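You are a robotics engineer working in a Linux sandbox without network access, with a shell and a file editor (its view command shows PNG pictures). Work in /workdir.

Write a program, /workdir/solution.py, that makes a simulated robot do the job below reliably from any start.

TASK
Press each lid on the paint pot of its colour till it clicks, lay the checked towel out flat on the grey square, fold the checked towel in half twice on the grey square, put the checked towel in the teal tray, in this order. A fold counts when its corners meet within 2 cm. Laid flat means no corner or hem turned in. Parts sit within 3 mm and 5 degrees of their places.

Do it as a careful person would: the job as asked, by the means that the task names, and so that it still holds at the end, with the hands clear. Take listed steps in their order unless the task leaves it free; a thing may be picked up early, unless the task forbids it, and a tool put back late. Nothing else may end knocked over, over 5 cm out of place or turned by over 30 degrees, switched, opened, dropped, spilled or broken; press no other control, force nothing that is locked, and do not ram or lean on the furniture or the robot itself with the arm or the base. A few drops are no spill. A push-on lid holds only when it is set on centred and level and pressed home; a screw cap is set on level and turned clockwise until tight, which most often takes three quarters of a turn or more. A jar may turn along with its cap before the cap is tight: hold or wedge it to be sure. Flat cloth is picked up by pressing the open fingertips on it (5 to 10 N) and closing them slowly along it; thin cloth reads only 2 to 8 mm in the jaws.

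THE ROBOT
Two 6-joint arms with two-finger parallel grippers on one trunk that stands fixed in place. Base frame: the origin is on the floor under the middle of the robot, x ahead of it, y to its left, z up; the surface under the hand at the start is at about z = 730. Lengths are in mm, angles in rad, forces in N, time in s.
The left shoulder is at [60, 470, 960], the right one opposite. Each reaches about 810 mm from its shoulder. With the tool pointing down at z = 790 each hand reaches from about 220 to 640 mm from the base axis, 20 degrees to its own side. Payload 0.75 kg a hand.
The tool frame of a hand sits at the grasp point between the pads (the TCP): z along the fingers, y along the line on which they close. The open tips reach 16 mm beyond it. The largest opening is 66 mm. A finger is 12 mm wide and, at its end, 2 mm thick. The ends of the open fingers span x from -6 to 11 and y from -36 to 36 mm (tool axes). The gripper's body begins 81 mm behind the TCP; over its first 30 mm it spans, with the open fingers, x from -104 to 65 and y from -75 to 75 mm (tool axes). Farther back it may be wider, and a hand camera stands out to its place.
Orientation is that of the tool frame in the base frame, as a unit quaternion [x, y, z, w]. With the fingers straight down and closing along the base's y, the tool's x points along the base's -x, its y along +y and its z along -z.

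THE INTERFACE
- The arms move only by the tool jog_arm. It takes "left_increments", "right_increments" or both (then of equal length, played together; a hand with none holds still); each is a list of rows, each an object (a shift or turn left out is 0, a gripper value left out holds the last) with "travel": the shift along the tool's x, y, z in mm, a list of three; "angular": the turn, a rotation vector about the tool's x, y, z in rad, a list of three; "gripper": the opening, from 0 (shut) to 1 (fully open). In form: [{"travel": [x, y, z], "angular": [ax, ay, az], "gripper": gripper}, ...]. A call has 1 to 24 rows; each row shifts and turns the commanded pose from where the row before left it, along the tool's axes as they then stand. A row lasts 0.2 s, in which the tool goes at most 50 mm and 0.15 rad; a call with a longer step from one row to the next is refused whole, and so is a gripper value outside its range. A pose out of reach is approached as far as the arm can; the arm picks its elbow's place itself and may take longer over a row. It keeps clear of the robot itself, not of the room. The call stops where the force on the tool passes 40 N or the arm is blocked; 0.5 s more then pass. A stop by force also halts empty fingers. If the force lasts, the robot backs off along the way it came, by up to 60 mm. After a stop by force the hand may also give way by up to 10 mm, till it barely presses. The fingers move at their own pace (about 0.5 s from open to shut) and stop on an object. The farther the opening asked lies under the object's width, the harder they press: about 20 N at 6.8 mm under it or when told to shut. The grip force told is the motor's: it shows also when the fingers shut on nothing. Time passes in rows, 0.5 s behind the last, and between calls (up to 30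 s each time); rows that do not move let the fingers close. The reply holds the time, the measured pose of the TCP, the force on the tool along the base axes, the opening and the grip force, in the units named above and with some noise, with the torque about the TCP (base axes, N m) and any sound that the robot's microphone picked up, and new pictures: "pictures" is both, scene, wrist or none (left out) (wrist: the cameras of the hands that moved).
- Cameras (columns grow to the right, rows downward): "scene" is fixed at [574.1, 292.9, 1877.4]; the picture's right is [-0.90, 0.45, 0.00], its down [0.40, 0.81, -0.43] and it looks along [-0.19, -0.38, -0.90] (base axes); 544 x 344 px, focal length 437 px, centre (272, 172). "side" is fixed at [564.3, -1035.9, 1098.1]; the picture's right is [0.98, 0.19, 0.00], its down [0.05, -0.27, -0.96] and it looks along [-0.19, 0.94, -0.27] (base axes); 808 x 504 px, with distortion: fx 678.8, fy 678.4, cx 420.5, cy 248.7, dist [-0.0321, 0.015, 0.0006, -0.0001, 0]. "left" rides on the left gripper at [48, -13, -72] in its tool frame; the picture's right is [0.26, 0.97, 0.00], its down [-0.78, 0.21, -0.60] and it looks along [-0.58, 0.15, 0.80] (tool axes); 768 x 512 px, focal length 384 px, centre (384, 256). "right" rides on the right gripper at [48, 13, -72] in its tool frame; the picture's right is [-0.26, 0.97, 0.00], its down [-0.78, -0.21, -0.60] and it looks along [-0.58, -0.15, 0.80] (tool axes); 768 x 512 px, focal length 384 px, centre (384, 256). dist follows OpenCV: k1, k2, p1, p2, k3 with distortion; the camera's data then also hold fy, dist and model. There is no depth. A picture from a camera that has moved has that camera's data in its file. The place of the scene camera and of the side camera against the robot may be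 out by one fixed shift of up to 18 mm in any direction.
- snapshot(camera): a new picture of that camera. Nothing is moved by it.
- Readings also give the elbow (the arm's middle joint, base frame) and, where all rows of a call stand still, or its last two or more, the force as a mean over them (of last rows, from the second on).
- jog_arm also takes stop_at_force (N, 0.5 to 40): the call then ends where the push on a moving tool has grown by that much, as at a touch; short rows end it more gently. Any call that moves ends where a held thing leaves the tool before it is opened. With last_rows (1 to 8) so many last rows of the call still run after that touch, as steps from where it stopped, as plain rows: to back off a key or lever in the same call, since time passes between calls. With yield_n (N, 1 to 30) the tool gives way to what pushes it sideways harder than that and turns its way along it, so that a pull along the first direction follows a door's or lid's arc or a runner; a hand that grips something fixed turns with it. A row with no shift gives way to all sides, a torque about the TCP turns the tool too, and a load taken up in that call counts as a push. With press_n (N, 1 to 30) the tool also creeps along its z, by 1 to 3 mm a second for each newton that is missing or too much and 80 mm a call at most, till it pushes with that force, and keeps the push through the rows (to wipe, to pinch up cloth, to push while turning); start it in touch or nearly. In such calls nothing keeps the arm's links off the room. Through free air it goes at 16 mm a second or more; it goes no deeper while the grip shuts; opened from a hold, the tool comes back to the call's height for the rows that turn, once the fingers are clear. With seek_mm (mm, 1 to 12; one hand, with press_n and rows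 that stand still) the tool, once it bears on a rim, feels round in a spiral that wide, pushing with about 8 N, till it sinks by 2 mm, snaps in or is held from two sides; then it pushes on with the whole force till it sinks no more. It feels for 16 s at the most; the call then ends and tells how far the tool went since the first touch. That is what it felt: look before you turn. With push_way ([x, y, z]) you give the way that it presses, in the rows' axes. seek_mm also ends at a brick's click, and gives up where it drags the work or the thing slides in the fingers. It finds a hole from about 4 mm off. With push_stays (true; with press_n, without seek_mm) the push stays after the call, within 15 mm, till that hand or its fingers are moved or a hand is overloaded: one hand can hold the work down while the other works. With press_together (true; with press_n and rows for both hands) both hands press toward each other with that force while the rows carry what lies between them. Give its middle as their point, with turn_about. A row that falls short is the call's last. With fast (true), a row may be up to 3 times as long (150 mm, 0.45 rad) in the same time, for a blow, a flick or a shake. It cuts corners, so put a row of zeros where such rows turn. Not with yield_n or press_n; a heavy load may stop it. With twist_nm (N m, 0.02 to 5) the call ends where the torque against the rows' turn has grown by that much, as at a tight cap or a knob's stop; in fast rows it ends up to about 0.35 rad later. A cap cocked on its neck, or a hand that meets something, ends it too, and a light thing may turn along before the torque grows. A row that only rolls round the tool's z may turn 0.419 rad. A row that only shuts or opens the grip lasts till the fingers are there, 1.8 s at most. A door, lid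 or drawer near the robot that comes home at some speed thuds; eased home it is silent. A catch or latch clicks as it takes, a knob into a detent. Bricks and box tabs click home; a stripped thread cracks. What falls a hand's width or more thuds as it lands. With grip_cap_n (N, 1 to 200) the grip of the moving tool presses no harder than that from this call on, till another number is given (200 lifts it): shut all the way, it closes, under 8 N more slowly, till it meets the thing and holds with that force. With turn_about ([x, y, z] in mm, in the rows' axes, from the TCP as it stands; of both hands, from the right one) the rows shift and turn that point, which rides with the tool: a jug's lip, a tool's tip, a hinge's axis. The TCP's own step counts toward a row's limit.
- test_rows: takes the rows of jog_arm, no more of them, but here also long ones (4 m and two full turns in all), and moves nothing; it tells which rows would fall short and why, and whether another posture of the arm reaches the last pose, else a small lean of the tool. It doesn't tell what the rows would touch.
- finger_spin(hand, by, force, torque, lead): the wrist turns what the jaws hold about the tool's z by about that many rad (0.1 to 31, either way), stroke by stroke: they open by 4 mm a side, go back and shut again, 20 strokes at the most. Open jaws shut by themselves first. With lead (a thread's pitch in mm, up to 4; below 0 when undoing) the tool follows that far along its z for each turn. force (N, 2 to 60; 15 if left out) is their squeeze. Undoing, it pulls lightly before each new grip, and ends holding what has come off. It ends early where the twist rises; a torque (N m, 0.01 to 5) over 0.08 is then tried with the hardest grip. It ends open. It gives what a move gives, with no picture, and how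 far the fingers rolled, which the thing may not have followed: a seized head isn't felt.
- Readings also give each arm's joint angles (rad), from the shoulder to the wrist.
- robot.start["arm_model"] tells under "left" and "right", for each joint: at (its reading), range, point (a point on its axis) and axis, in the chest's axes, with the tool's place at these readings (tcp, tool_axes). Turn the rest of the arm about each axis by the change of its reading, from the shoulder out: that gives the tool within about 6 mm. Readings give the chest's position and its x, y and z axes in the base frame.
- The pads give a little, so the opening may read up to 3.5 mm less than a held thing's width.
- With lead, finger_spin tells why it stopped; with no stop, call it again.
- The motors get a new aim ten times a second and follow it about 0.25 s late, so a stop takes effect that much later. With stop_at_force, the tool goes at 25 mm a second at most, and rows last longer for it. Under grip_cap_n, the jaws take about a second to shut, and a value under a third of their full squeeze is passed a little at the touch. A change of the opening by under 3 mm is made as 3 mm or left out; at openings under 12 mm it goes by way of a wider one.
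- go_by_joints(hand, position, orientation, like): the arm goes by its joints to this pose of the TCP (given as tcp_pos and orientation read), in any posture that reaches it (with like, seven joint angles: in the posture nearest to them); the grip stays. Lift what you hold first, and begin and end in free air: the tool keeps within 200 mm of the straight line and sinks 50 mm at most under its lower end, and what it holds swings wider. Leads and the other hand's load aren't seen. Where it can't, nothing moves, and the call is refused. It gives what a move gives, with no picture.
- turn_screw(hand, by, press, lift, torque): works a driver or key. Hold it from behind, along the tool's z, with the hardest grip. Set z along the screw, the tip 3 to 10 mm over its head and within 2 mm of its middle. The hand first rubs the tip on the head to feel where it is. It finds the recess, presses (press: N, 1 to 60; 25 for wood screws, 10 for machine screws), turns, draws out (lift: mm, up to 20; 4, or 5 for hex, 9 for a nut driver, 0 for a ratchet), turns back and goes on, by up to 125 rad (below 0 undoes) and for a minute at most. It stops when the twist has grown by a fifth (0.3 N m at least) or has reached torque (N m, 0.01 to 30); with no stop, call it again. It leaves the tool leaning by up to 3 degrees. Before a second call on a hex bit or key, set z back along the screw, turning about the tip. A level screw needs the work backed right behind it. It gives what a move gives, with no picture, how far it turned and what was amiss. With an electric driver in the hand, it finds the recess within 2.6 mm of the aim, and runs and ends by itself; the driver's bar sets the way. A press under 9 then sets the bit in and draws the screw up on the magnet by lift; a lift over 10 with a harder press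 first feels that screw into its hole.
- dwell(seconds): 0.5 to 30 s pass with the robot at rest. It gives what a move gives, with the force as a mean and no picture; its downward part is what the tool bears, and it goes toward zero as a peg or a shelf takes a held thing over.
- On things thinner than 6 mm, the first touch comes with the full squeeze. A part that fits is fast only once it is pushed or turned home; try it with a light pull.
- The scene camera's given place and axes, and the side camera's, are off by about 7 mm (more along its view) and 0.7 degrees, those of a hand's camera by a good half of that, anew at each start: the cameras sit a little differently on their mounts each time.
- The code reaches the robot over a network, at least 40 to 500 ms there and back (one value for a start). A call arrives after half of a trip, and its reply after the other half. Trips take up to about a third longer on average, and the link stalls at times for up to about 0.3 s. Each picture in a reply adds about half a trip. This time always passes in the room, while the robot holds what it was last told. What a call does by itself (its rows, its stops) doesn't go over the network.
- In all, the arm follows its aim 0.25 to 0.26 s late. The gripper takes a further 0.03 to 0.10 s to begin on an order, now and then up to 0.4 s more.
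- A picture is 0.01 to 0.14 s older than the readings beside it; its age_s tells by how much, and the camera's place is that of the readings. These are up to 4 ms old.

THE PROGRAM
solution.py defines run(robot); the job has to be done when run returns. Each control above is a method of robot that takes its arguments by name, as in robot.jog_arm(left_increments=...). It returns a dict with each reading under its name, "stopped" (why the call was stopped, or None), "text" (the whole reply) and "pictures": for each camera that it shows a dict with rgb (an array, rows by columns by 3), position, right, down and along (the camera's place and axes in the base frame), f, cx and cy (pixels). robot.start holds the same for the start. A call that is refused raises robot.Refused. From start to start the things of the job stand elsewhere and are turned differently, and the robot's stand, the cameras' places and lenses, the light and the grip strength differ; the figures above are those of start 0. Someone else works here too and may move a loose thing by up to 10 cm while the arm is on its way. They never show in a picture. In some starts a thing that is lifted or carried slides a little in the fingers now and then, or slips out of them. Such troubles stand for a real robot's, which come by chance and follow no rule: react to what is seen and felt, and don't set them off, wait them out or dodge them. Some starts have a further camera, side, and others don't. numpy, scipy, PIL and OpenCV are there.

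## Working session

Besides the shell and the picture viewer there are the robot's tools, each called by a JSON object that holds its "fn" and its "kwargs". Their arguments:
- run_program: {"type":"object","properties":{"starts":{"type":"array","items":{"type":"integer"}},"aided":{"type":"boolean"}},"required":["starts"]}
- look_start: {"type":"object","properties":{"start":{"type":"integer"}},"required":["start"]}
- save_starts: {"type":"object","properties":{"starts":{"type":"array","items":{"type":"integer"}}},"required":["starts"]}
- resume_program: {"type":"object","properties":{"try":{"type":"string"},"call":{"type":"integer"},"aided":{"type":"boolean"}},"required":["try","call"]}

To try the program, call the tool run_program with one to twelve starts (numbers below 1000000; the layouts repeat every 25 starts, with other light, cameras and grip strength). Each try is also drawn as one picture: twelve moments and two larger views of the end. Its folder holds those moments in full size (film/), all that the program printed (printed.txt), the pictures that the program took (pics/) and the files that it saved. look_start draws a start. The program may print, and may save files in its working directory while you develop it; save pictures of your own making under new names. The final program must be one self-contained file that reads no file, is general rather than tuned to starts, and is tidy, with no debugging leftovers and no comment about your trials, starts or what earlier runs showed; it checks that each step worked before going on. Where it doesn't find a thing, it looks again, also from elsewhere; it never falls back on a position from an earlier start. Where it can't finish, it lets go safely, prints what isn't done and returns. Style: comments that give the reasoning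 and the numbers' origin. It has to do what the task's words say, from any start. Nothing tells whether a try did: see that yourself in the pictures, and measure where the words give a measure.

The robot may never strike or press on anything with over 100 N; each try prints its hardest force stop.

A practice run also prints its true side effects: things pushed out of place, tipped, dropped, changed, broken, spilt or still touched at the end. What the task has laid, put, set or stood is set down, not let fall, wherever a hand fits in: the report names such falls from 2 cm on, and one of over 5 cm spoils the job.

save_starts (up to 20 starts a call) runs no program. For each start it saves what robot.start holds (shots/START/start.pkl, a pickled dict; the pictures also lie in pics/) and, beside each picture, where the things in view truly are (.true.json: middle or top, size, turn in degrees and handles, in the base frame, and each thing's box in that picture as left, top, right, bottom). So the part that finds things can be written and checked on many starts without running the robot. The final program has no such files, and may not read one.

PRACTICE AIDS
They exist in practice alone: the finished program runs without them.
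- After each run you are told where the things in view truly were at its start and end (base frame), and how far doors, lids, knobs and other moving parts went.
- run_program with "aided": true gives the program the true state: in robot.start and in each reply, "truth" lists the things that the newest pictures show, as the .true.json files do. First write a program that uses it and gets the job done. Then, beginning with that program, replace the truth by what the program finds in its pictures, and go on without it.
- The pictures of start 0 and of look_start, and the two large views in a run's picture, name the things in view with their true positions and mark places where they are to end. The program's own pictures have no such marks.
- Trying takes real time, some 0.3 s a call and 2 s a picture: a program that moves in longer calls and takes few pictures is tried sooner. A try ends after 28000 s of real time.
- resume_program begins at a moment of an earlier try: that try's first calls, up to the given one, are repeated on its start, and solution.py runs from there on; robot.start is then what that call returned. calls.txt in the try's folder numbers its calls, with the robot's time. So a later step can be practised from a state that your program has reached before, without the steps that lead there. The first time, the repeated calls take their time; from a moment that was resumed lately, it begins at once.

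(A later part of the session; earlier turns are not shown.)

View /workdir/tmp/m.png

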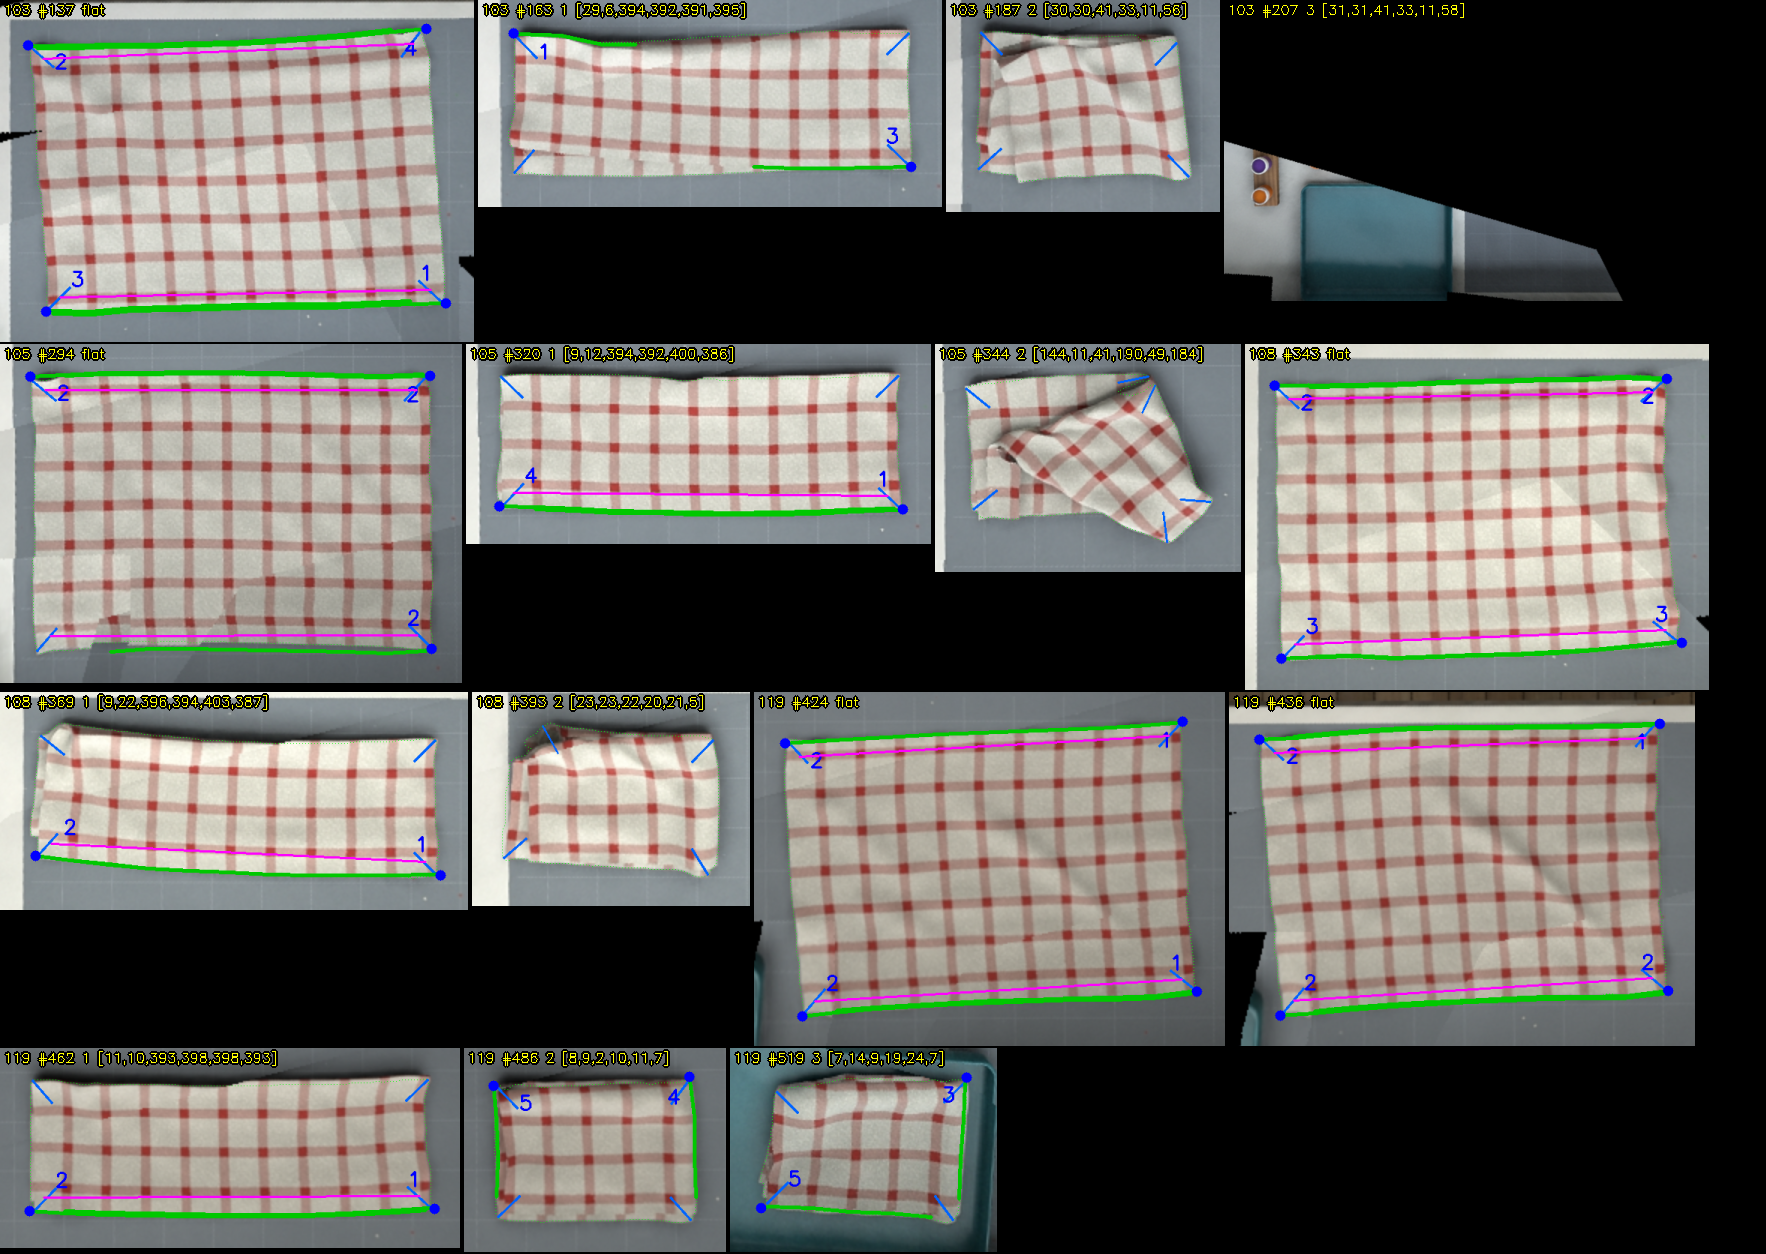

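```bash
cd /workdir && for s in 103 105 108 119; do echo == $s $(grep STATE runs/075_start$s/log.txt | cut -c1-50); grep -B3 HALFWAY runs/075_start$s/log.txt | grep OUTLINE | tail -1; sed -n '/HALFWAY/,/step2/p' runs/075_start$s/log.txt | grep -vE "park|view_of|OUTLINE|SHAPE|HALFWAY|travel|withdraw|unhook" | sed -e 's/t=[0-9]*\/[0-9]* //' -e 's/<genexpr>\///' -e 's/fold_lengthwise\///' -e 's/fold_across\///'| cut -c1-120; done | head -150
```

```text
== 103 STATE 20 {'corner': [223.27, 18.7], 'scene': [246.
OUTLINE 137 107340 [([286, 437], 0), ([28, 20], 1), ([295, 37], 2), ([12, 418], 3)]
#139 pinch/touch l [374.8 411.9 744.2] roll -0.2 lean 0 F [1 0 2] w 50.0 0.2 
#140 pinch/touch l [373.7 411.8 733.3] roll -0.5 lean 0 F [-2  0  1] w 50.0 0.0 
#141 pinch/touch/press l [376.3 410.8 730.2] roll 0.1 lean 0 F [-6  3 19] w 50.4 1.5 
#142 pinch/press l [378.4 410.4 730.1] roll 0.6 lean 1 F [-4  1 11] w 2.3 16.4 
#143 pinch/caught l [376.7 410.1 744.2] roll -0.2 lean 0 F [-2  0 -3] w 2.3 16.1 
PINCH left [153.4 391.4] twist 0 2.3 16.1
#145 pinch/touch r [388.6  85.9 744.5] roll 0.2 lean 27 F [-2 -4  2] w 50.0 0.1 
#146 pinch/touch r [389.4  87.6 737.1] roll -0.3 lean 28 F [1 1 2] w 50.0 0.1 
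#147 pinch/touch/press r [389.3  89.3 735.2] roll -0.3 lean 28 F [-4 -8 10] w 50.0 0.5 
#148 pinch/press r [390.4  93.9 735.7] roll -1.0 lean 29 F [-1  0 11] w 2.2 17.5 
#149 pinch/caught r [389.3  88.5 742.4] roll 0.2 lean 26 F [-4 -6  2] w 2.2 17.0 
PINCH right [166.   69.8] twist 0 2.2 17.0
#150 lift/shift l [376.4 409.3 865.9] roll -0.4 lean 0 F [ 1  0 -3] w 2.3 16.0 
#150 lift/shift r [389.2  89.1 865.9] roll 0.6 lean 26 F [ 0  0 -2] w 2.2 16.9 
#151 TOWEL hanging [[152, 32, 2], [160, 29, 42], [155, 420, 17], [140, 420, 17]] 0.12 882.0 edges [ 40.9 391.8  15.  388
#152 carry/shift r [531.4  75.1 860.4] roll -26.0 lean 43 F [-4 -5  1] w 2.2 16.3 
#152 carry/shift l [532.7 396.1 857.5] roll -0.7 lean 1 F [-5  0  0] w 2.3 16.2 
#153 carry/shift r [402.5  75.2 812.3] roll -10.2 lean 19 F [-4 -7  0] w 2.2 16.9 
#153 carry/shift l [399.6 397.9 813.1] roll 0.2 lean 0 F [ 4 -1 -2] w 2.3 16.2 
#154 carry/shift r [280.7  76.8 743.7] roll -0.4 lean 12 F [1 3 0] w 2.2 17.4 
#154 carry/shift l [282.5 395.6 738.9] roll 0.4 lean 0 F [2 0 2] w 2.2 16.4 
#155 run/grip l [281.2 395.7 738.7] roll 0.6 lean 1 F [1 0 1] w 14.2 0.0 
#155 run/grip r [279.5  77.2 743.7] roll -0.5 lean 12 F [-1 -1  0] w 14.2 0.0 
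#156 run/fold_lengthwise l [259.6 395.7 740.3] roll 0.8 lean 1 F [ 2 -1 -3] w 14.2 0.1 
#156 run/fold_lengthwise r [258.4  75.  741.6] roll -0.3 lean 12 F [ 3  6 -2] w 14.2 0.1 
#158 TOWEL step1 [[183, 14, 3], [154, 13, 5], [174, 405, 14], [173, 408, 8]] 0.52 747.0 edges [ 29.1 392.6   6.8 394.2]
PAIRS step1 [29, 6, 394, 392, 391, 395]
#165 pinch_edge/touch l [328.8 411.8 745.1] roll -5.2 lean 5 F [1 1 2] w 54.2 0.1 
#166 pinch_edge/touch l [328.4 412.  736.8] roll -5.2 lean 5 F [1 0 2] w 54.2 0.2 
#167 pinch_edge/touch/press l [328.3 411.8 731.4] roll -5.4 lean 5 F [-8  3 29] w 54.4 1.0 
#168 pinch_edge/press l [329.1 387.2 733.1] roll -4.8 lean 5 F [-2  2  6] w 16.7 0.3 
#169 pinch_edge/caught l [329.6 387.  748.2] roll -4.9 lean 5 F [ 0  0 -3] w 2.3 33.1 
PINCH left [106.3 368.3] twist 90 2.3 33.1
#170 carry/shift l [335.  341.4 810.5] roll -0.1 lean 1 F [ 0  0 -4] w 2.5 17.2 
#171 carry/shift l [332.4 235.4 868.8] roll 0.2 lean 0 F [-3  2  0] w 2.5 17.0 
#172 carry/shift l [340.  143.8 818.4] roll 0.5 lean 1 F [-2  4  0] w 2.5 17.2 
#173 carry/shift l [340.6  84.7 750.6] roll 0.5 lean 1 F [-2  4  1] w 2.5 17.7 
#174 let_go/grip l [341.2  82.4 750.2] roll 0.0 lean 0 F [0 2 1] w 29.5 0.0 
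#176 TOWEL hooked [[183, 14, 3], [153, 12, 5], [184, 25, 3], [191, 54, 9]] 0.27 766.0 edges [30.1 33.7 30.4 41.2]
#183 TOWEL step2 [[188, 18, 3], [158, 16, 5], [189, 29, 3], [196, 58, 11]] 0.28 763.0 edges [30.1 33.7 30.9 41.6]
== 105 STATE 24 {'corner': [221.39, -90.03], 'scene': [23
OUTLINE 294 107772 [([55, 417], 1), ([56, 17], 1), ([329, 418], 2), ([331, 24], 8)]
#296 pinch/touch l [418.6 293.1 744.1] roll -0.1 lean 0 F [ 1 -1  3] w 49.8 0.1 
#297 pinch/touch l [418.5 292.9 733.1] roll 0.0 lean 0 F [ 1 -1  2] w 49.8 0.0 
#298 pinch/touch/press l [419.1 292.6 730. ] roll 0.3 lean 0 F [-4  3 16] w 50.5 1.4 
#299 pinch/press l [419.5 292.3 730.1] roll 0.4 lean 1 F [-1  0 10] w 2.2 15.9 
#300 pinch/caught l [419.  293.  744.2] roll -0.1 lean 0 F [ 0  1 -3] w 2.2 16.0 
PINCH left [197.6 383. ] twist 0 2.2 16.0
#302 pinch/touch r [412.3 -33.5 744.3] roll 0.1 lean 3 F [1 1 1] w 50.0 0.2 
#303 pinch/touch r [412.  -34.2 733.4] roll 0.1 lean 3 F [0 0 1] w 50.0 0.0 
#304 pinch/touch/press r [413.1 -33.  729.9] roll -0.3 lean 3 F [-2 -3 11] w 50.1 0.5 
#305 pinch/press r [412.9 -31.9 729.7] roll -0.3 lean 4 F [-2 -2 11] w 2.2 16.8 
#306 pinch/caught r [412.2 -33.9 737.8] roll 0.4 lean 2 F [ 0 -1 -3] w 2.2 16.2 
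PINCH right [190.8  56.1] twist 0 2.2 16.2
#307 lift/shift l [419.1 292.2 866.5] roll -0.4 lean 0 F [-1  0 -2] w 2.2 16.5 
#307 lift/shift r [411.2 -34.9 872.3] roll 0.1 lean 3 F [-1 -1 -2] w 2.2 16.7 
#308 TOWEL hanging [[201, 417, 17], [198, 408, 21], [202, 21, 28], [213, 27, 27]] 0.12 892.0 edges [ 10.3 387.1  12.6 39
#309 carry/shift r [530.8 -32.8 857.8] roll -13.8 lean 19 F [-6 -5  0] w 2.2 16.5 
#309 carry/shift l [530.3 295.1 858.7] roll -0.2 lean 0 F [-7  2  0] w 2.2 15.9 
#310 carry/shift r [401.8 -32.9 813.9] roll -1.0 lean 1 F [ 4  5 -2] w 2.2 16.6 
#310 carry/shift l [401.9 295.4 812.9] roll 0.2 lean 0 F [ 5 -1 -2] w 2.2 15.9 
#311 carry/shift r [277.6 -34.3 738.9] roll -0.3 lean 0 F [ 4  5 -2] w 2.2 16.4 
#311 carry/shift l [279.7 293.7 740.4] roll 0.7 lean 1 F [2 0 3] w 2.2 16.0 
#312 run/grip l [278.6 294.1 739.9] roll 0.6 lean 1 F [2 0 2] w 14.3 0.0 
#312 run/grip r [276.4 -34.4 738.7] roll -0.2 lean 0 F [ 2  5 -4] w 14.1 0.0 
#313 run/fold_lengthwise l [256.2 294.6 742.3] roll 0.7 lean 1 F [ 4 -2 -3] w 14.3 0.1 
#313 run/fold_lengthwise r [254.8 -34.4 740.7] roll -0.2 lean 0 F [ 2  6 -2] w 14.1 0.2 
#315 TOWEL step1 [[178, 420, 7], [174, 412, 5], [168, 20, 1], [175, 26, 9]] 0.51 745.0 edges [  9.2 392.1  12.2 394. ]
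PAIRS step1 [9, 12, 394, 392, 400, 386]
#322 pinch_edge/touch l [336.6 315.  745.5] roll -5.1 lean 5 F [1 0 1] w 54.0 0.0 
#323 pinch_edge/touch l [334.7 313.7 736.3] roll -5.1 lean 5 F [0 1 2] w 54.0 0.1 
#324 pinch_edge/touch/press l [334.6 313.5 731.1] roll -5.2 lean 5 F [-5  5 28] w 54.6 1.1 
#325 pinch_edge/press l [334.5 288.3 730.8] roll -4.8 lean 5 F [-4  4 13] w 14.1 5.0 
#326 pinch_edge/caught l [335.  287.9 743.5] roll -4.9 lean 5 F [ 2 -1 -4] w 2.9 14.8 
PINCH left [113.6 377.9] twist 90 2.9 14.8
#327 carry/shift l [335.5 241.8 809.2] roll -0.3 lean 1 F [-1  1 -3] w 2.9 15.0 
#328 carry/shift l [332.5 135.9 867.6] roll 0.6 lean 1 F [-3  4  0] w 2.9 15.2 
#329 carry/shift l [331.   42.3 818.5] roll 0.1 lean 0 F [-3  5 -1] w 2.9 15.0 
#330 carry/shift l [332.1 -18.6 750.6] roll 0.5 lean 1 F [-4  6  0] w 2.9 15.1 
#331 let_go/grip l [331.6 -19.8 750.2] roll 0.5 lean 1 F [-4  6  1] w 30.0 0.1 
#333 TOWEL hooked [[166, 102, 6], [141, 211, 27], [169, 24, 1], [176, 31, 8]] 0.29 765.0 edges [113.8 190.9  12.1  71.7]
#340 TOWEL step2 [[182, 77, 10], [141, 214, 27], [177, 29, 1], [185, 36, 6]] 0.29 764.0 edges [144.  190.3  11.7  41.3]
== 108 STATE 20 {'corner': [275.69, -42.56], 'scene': [30
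OUTLINE 343 108594 [([26, 18], 1), ([20, 410], 1), ([284, 425], 2), ([299, 24], 3)]
#345 pinch/touch l [429.1 335.6 739.9] roll -0.4 lean 0 F [-1  0  1] w 49.6 0.1 
#346 pinch/touch l [433.9 332.9 734.7] roll 0.5 lean 1 F [-2  1  1] w 49.6 0.0 
#347 pinch/touch/press l [436.  332.6 732.3] roll 0.9 lean 1 F [-5  3 15] w 50.3 1.3 
#348 pinch/press l [438.6 330.5 732.4] roll 1.1 lean 1 F [-3  0  9] w 2.4 17.0 
#349 pinch/caught l [432.9 332.6 742. ] roll -0.6 lean 1 F [ 0  0 -4] w 2.4 17.0 
PINCH left [157.2 375.2] twist 0 2.4 17.0
#351 pinch/touch r [446.2  15.  746.5] roll -0.5 lean 27 F [1 1 2] w 50.0 0.1 
#352 pinch/touch r [444.3  14.2 734.6] roll -0.1 lean 27 F [-3 -4  3] w 50.0 0.0 
#353 pinch/touch/press r [444.8  16.4 734.5] roll -0.2 lean 28 F [-4 -6 10] w 50.0 0.0 
#354 pinch/press r [445.3  18.9 734.8] roll -0.8 lean 28 F [-5 -4 10] w 2.7 17.5 
#355 pinch/caught r [443.2  14.4 739.1] roll 0.4 lean 26 F [-1  0 -3] w 2.7 16.5 
PINCH right [167.5  56.9] twist 0 2.7 16.5
#356 lift/shift l [434.5 333.5 865.6] roll -0.7 lean 1 F [ 0  0 -3] w 2.4 16.9 
#356 lift/shift r [442.4  15.4 871.4] roll 0.4 lean 26 F [ 0  0 -3] w 2.7 16.8 
#357 TOWEL hanging [[165, 412, 17], [149, 406, 19], [122, 15, 49], [206, 19, 34]] 0.19 883.0 edges [ 17.2 393.1  85.4 39
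#358 carry/shift r [585.   12.3 857.7] roll -27.7 lean 39 F [-7 -6  0] w 2.7 16.7 
#358 carry/shift l [583.9 331.6 859.8] roll -0.5 lean 0 F [-7  1 -1] w 2.4 17.2 
#359 carry/shift r [456.5  13.6 812.4] roll -8.9 lean 14 F [-6 -8  1] w 2.7 16.6 
#359 carry/shift l [454.7 331.8 810.2] roll -0.1 lean 0 F [ 4 -2 -2] w 2.4 17.1 
#360 carry/shift r [334.   15.9 745.7] roll -0.6 lean 4 F [2 4 0] w 2.7 16.2 
#360 carry/shift l [333.  335.  740.4] roll 0.7 lean 1 F [ 3 -1 -2] w 2.4 17.1 
#361 run/grip l [332.2 334.3 740.2] roll 0.6 lean 1 F [ 2 -1 -2] w 14.3 0.0 
#361 run/grip r [333.5  15.9 745.1] roll -0.8 lean 4 F [2 3 0] w 13.6 0.1 
#362 run/fold_lengthwise l [311.6 335.7 743.1] roll 0.5 lean 1 F [ 3 -2 -3] w 14.3 0.0 
#362 run/fold_lengthwise r [312.1  13.1 741.7] roll -0.7 lean 3 F [ 4  6 -2] w 13.6 0.1 
#364 TOWEL step1 [[174, 411, 7], [173, 402, 7], [137, 9, 1], [159, 15, 3]] 0.51 748.0 edges [  9.1 394.7  22.9 396.3]
PAIRS step1 [9, 22, 396, 394, 403, 387]
#371 pinch_edge/touch l [385.1 354.5 744.8] roll -5.3 lean 5 F [-2  0  2] w 53.0 0.0 
#372 pinch_edge/touch l [385.7 354.8 735.8] roll -4.9 lean 5 F [-3  1  2] w 53.0 0.0 
#373 pinch_edge/touch/press l [386.2 354.6 733. ] roll -4.7 lean 5 F [-11   5  20] w 53.4 1.5 
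#374 pinch_edge/press l [385.5 335.7 731.7] roll -4.1 lean 4 F [-10  12  21] w 22.4 5.4 
#375 pinch_edge/caught l [385.4 327.6 742.6] roll -5.6 lean 6 F [ 2 -1 -2] w 3.4 32.9 
PINCH left [109.7 370.2] twist 90 3.4 32.9
#376 carry/shift l [386.2 283.2 809.9] roll 0.2 lean 0 F [-1 -1 -3] w 3.7 17.3 
#377 carry/shift l [376.2 172.8 868.7] roll 0.2 lean 0 F [-2  3  0] w 3.7 17.3 
#378 carry/shift l [374.9  80.3 817.5] roll 0.8 lean 1 F [-4  5  1] w 3.7 17.5 
#379 carry/shift l [371.5  17.7 752. ] roll -0.0 lean 0 F [-3  6  1] w 3.7 17.3 
#380 let_go/grip l [371.7  17.4 751.8] roll -0.0 lean 0 F [0 0 1] w 29.6 0.1 
#382 TOWEL hooked [[155, -4, 8], [156, 20, 4], [139, 10, 1], [161, 17, 1]] 0.26 776.0 edges [24.4 19.9 23.1 22.9]
#389 TOWEL step2 [[162, 0, 8], [164, 23, 4], [146, 13, 1], [168, 21, 1]] 0.26 772.0 edges [23.4 20.8 23.4 22.9]
== 119 STATE 20 {'corner': [223.04, 18.93], 'scene': [218
OUTLINE 436 107419 [([3, 437], 1), ([270, 445], 1), ([295, 58], 2), ([19, 37], 2)]
#426 drag/slide/touch l [308.9 235.2 747.7] roll 0.0 lean 0 F [ 1 -1  2] w 66.1 0.1 
#427 drag/slide/touch l [307.6 234.6 735.3] roll -0.0 lean 0 F [0 0 1] w 66.1 0.1 
#428 slide/touch/press l [307.1 234.  731.1] roll -0.2 lean 0 F [-2  3 16] w 66.1 0.1 
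#429 drag/slide/press l [265.9 210.  731.3] roll 0.1 lean 0 F [4 0 9] w 66.1 0.0 
#438 pinch/touch l [366.8 420.9 744.6] roll 0.4 lean 1 F [ 1 -1  2] w 50.2 0.1 
#439 pinch/touch l [365.8 422.  732. ] roll -0.4 lean 0 F [-4  0  1] w 50.2 0.2 
#440 pinch/touch/press l [368.2 421.3 730.4] roll 0.1 lean 0 F [-8  0 16] w 50.5 0.7 
#441 pinch/press l [369.5 420.3 730.4] roll 0.3 lean 0 F [-3  1 12] w 2.3 16.2 
#442 pinch/caught l [367.5 420.2 743.8] roll -0.4 lean 0 F [ 0  0 -2] w 2.3 15.9 
PINCH left [144.5 401.3] twist 0 2.3 15.9
#444 pinch/touch r [379.7 104.8 749.6] roll -0.3 lean 28 F [2 1 2] w 50.2 0.2 
#445 pinch/touch r [378.3 100.4 735.8] roll 0.1 lean 27 F [0 0 2] w 50.2 0.0 
#446 pinch/touch/press r [379.4 102.1 735.4] roll -0.3 lean 28 F [-3 -4  9] w 49.8 0.0 
#447 pinch/press r [381.4 103.2 735.6] roll -0.3 lean 28 F [-2 -4 10] w 2.3 15.7 
#448 pinch/caught r [377.9  98.8 742.7] roll 0.2 lean 26 F [-1 -1 -2] w 2.3 15.1 
PINCH right [154.9  79.9] twist -8 2.3 15.1
#449 lift/shift l [367.1 421.1 866.3] roll -0.9 lean 1 F [-1  1 -3] w 2.3 15.6 
#449 lift/shift r [377.6  99.7 869.1] roll 0.0 lean 26 F [ 0 -1 -2] w 2.3 15.2 
#450 TOWEL hanging [[152, 438, 18], [143, 435, 17], [110, 43, 22], [144, 48, 17]] 0.16 883.0 edges [  9.5 393.4  34.7 39
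#451 carry/shift r [505.2 114.5 857.4] roll -20.9 lean 47 F [-5 -7  1] w 2.3 15.3 
#451 carry/shift l [505.2 436.5 859.6] roll -0.5 lean 1 F [-4  0 -1] w 2.3 15.8 
#452 carry/shift r [391.4 118.9 809.4] roll -9.7 lean 27 F [-5 -9  0] w 2.3 14.9 
```

```bash
cd /workdir; wc -l src/* dev/*.py; cat mk.py; cat dev/tw2.py; cat dev/devlog.py
```

```text
   159 src/a_head.py
   351 src/b_arm.py
   169 src/c_square.py
   100 src/d_lidsee.py
   210 src/e_lids.py
   154 src/f_clothsee.py
   114 src/f_clothsee2.py
    33 src/f_tray.py
   265 src/g_towel.py
   399 src/h_job.py
    26 src/i_main.py
     5 dev/both.py
    60 dev/devlog.py
    22 dev/e1.py
     2 dev/e10.py
     8 dev/e11.py
    34 dev/e12.py
    25 dev/e13.py
    29 dev/e14.py
    34 dev/e15.py
    11 dev/e16.py
    32 dev/e17.py
    16 dev/e18.py
    35 dev/e19.py
    19 dev/e2.py
    38 dev/e20.py
    29 dev/e21.py
    39 dev/e22.py
    10 dev/e23.py
    21 dev/e24.py
     7 dev/e25.py
     7 dev/e26.py
    16 dev/e27.py
    14 dev/e28.py
    10 dev/e29.py
    32 dev/e3.py
    17 dev/e30.py
    26 dev/e31.py
    16 dev/e32.py
    10 dev/e33.py
    17 dev/e34.py
    11 dev/e35.py
    23 dev/e36.py
    15 dev/e37.py
    13 dev/e38.py
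     6 dev/e39.py
    20 dev/e4.py
    20 dev/e40.py
    22 dev/e41.py
    16 dev/e42.py
    14 dev/e5.py
    10 dev/e6.py
    52 dev/e7.py
    13 dev/e8.py
    51 dev/e9.py
    60 dev/grid0.py
    67 dev/lib0.py
    89 dev/lib1.py
    15 dev/show.py
   104 dev/tools.py
    31 dev/tw.py
    17 dev/tw2.py
  3290 total
import sys,glob,pickle,re
args=sys.argv[1:]; extra=''
if '--from' in args:
    i=args.index('--from'); run=args[i+1]; del args[i:i+2]
    s=int(run.split('start')[1])%25
    d=pickle.load(open(f'/workdir/shots/{s}/start.pkl','rb'))
    st=[l for l in open(f'/workdir/runs/{run}/log.txt') if l.startswith('STATE')][0].split(' ',2)[2]
    extra=f"\nMODEL={d['arm_model']!r}\nSTATE={st}\ndef resumed(robot):\n    robot.start['arm_model']=MODEL; robot.start['chest position']=[0,0,960]\n    rig=Rig(robot); load_state(rig,STATE); save_state(rig); return rig\n"
parts=[open(p).read() for p in sorted(glob.glob('/workdir/src/*.py'))]
parts+= [open('/workdir/dev/devlog.py').read(),extra]+[open(p).read() for p in args]
s='\n'.join(parts); compile(s,'s','exec'); open('/workdir/solution.py','w').write(s)
CAP=720
HALF,QUARTER,STORED=Shape(TOWEL/(2,1),20,25,28,25),Shape(TOWEL/2,20,25,28,25),Shape(TOWEL/2,60,60,60,60)
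_tr=trace
def trace(rig,rows,reply,options):
    _tr(rig,rows,reply,options); rig.t=reply['time_s']
_sp=Towel.spread
def sp(self,o):
    if self.rig.t>CAP: raise Unfinished('time cap')
    _sp(self,o)
Towel.spread=sp
def run(robot):
    rig=Rig(robot); towel=Towel(rig)
    try:
        calibrate(rig); save_state(rig); towel.run(); print('DONE', rig.t); say('ALLDONE',rig.t)
    except (Unfinished, robot.Refused) as reason:
        say('UNFINISHED', reason); print(reason)
    truth_towel(rig,'step3')
import pickle, time, sys
np.set_printoptions(precision=1,suppress=True,linewidth=220)
_f=open('log.txt','w'); LOG=[]; _N=[0]; _T=[time.time()]
def say(*a): print(*a,file=_f,flush=True)
def trace(rig,rows,reply,options):
    _N[0]+=1; fr=sys._getframe(2); names=[]
    while fr and len(names)<3:
        if fr.f_code.co_name not in('jog','move','<module>'): names.append(fr.f_code.co_name)
        if fr.f_code.co_name=='run': break
        fr=fr.f_back
    for arm in rows:
        tip,R=arm.pose()
        say('#%d'%_N[0],'/'.join(names[::-1]),arm.name[0],'t=%.0f/%.0f'%(reply['time_s'],time.time()-_T[0]),tip,'roll %.1f lean %.0f'%(np.degrees(np.arcsin(R[2,1])),np.degrees(np.arccos(min(1,-R[2,2])))),'F',arm.force.round().astype(int),'w',arm.width,arm.squeeze,('STOP '+reply['stopped'].split(':',1)[-1][:44] if reply['stopped'] else ''),*[l[:170] for l in reply['text'].split('\n') if ('sound' in l or 'short' in l or 'click' in l or 'heard' in l)])
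    if reply.get('truth'): rig.truth={t['name']:t for t in reply['truth']} if not hasattr(rig,'truth') else {**rig.truth,**{t['name']:t for t in reply['truth']}}
_view=Arm.view; _V=[0]
def view(self,picture,other):
    v=_view(self,picture,other); _V[0]+=1
    with open('v%03d_%s.pkl'%(_N[0],self.name),'wb') as f:
        pickle.dump(dict(jpg=None,position=v.position,axes=v.axes,tip=v.tip,hand_axes=v.hand_axes,width=self.width,reading=v.reading,read_position=picture['position'],free=np.packbits(v.free),corner=_RIG[0].corner,truth=getattr(_RIG[0],'truth',None),png=cv2.imencode('.png',v.rgb[...,::-1])[1]),f)
    return v
Arm.view=view
_RIG=[None]; _init=Rig.__init__; _ov=Rig.overview
def init(self,robot):
    _init(self,robot); _RIG[0]=self
    if robot.start.get('truth'): self.truth={t['name']:t for t in robot.start['truth']}
Rig.__init__=init
def truth_towel(rig,note=''):
    if not hasattr(rig,'truth'): return
    r=rig.robot.snapshot(camera='scene'); _N[0]+=1
    rig.truth={**getattr(rig,'truth',{}),**{t['name']:t for t in r['truth']}}; t=rig.truth['checked towel']
    C=np.array(t['own_corners'])+at(rig.corner+SQUARE/2-rig.truth['grey square']['top'][:2],0); say('#%d'%_N[0],'TOWEL',note,(C-at(rig.corner,730)).astype(int).tolist(),t['lies_open'],t['top_z'],'edges',np.linalg.norm(C-np.roll(C,-1,0),axis=1))
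    if note[:4]=='step' and note!='step0': say('PAIRS',note,[int(norm(C[a]-C[b])) for a,b in((0,1),(3,2),(0,3),(1,2),(0,2),(1,3))])
    return C
def save_state(rig):
    say('STATE',_N[0],repr(dict(corner=rig.corner.round(2).tolist(),scene=rig.scene_corner.tolist(),left=rig.left.error.round(5).tolist(),right=rig.right.error.round(5).tolist())))
def load_state(rig,s):
    rig.corner=np.array(s['corner']);rig.scene_corner=np.array(s.get('scene',s['corner']));rig.left.error=np.array(s['left']);rig.right.error=np.array(s['right'])
def show_outline(o,views,crop=True,name=''):
    img=np.zeros(o.mask.shape+(3,),np.float32); best=np.zeros(o.mask.shape)
    for v in views:
        seen=v.sample(v.free,o.cells)>0.99; q=seen/np.linalg.norm(o.cells-v.position,axis=2)
        m=q>best; img[m]=v.sample(v.rgb,o.cells)[m]; best=np.maximum(best,q)
    img=cv2.resize(img[...,::-1].astype(np.uint8),None,fx=2,fy=2)
    px=lambda p:tuple(((np.asarray(p)[:2]-o.low)/CELL*2+0.5)[::-1].astype(int).tolist())
    for p in o.edge[::3]: cv2.circle(img,px(p),0,(0,255,0),-1)
    for t in o.tips(): cv2.line(img,px(t.point),px(t.point+30*t.inward),(255,100,0),2)
    if o.found:
        for c in o.checks.corners:
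            cv2.polylines(img,[np.array([px(p) for p in [c.point,*c.hem]])],False,(0,200,0),3); cv2.circle(img,px(c.point),7,(255,0,0),-1); cv2.putText(img,'%.0f'%c.error,px(c.point+35*c.inward),0,0.9,(255,0,0),2)
        for a,b in o.checks.whole_hems(): cv2.line(img,px(a.point+20*a.inward),px(b.point+20*b.inward),(255,0,255),2)
    if crop and o.found:
        a=px(o.points.min(0)-30);b=px(o.points.max(0)+30); img=img[max(0,a[1]):b[1],max(0,a[0]):b[0]]
    img=img.copy(); cv2.putText(img,name,(3,18),0,0.7,(0,255,255),2)
    return img
def debug(o,views):
    cv2.imwrite('o%03d.png'%_N[0],show_outline(o,views))
    say('OUTLINE',_N[0],int(o.area),[((t[0]-_RIG[0].corner).astype(int).tolist(),int(t.error)) for t in (o.handles() if o.found else [])])

_RNG=np.random.default_rng(int(time.time()*1e3)%2**31)
def VARIANT(): return [10,20][_RNG.integers(2)]
```

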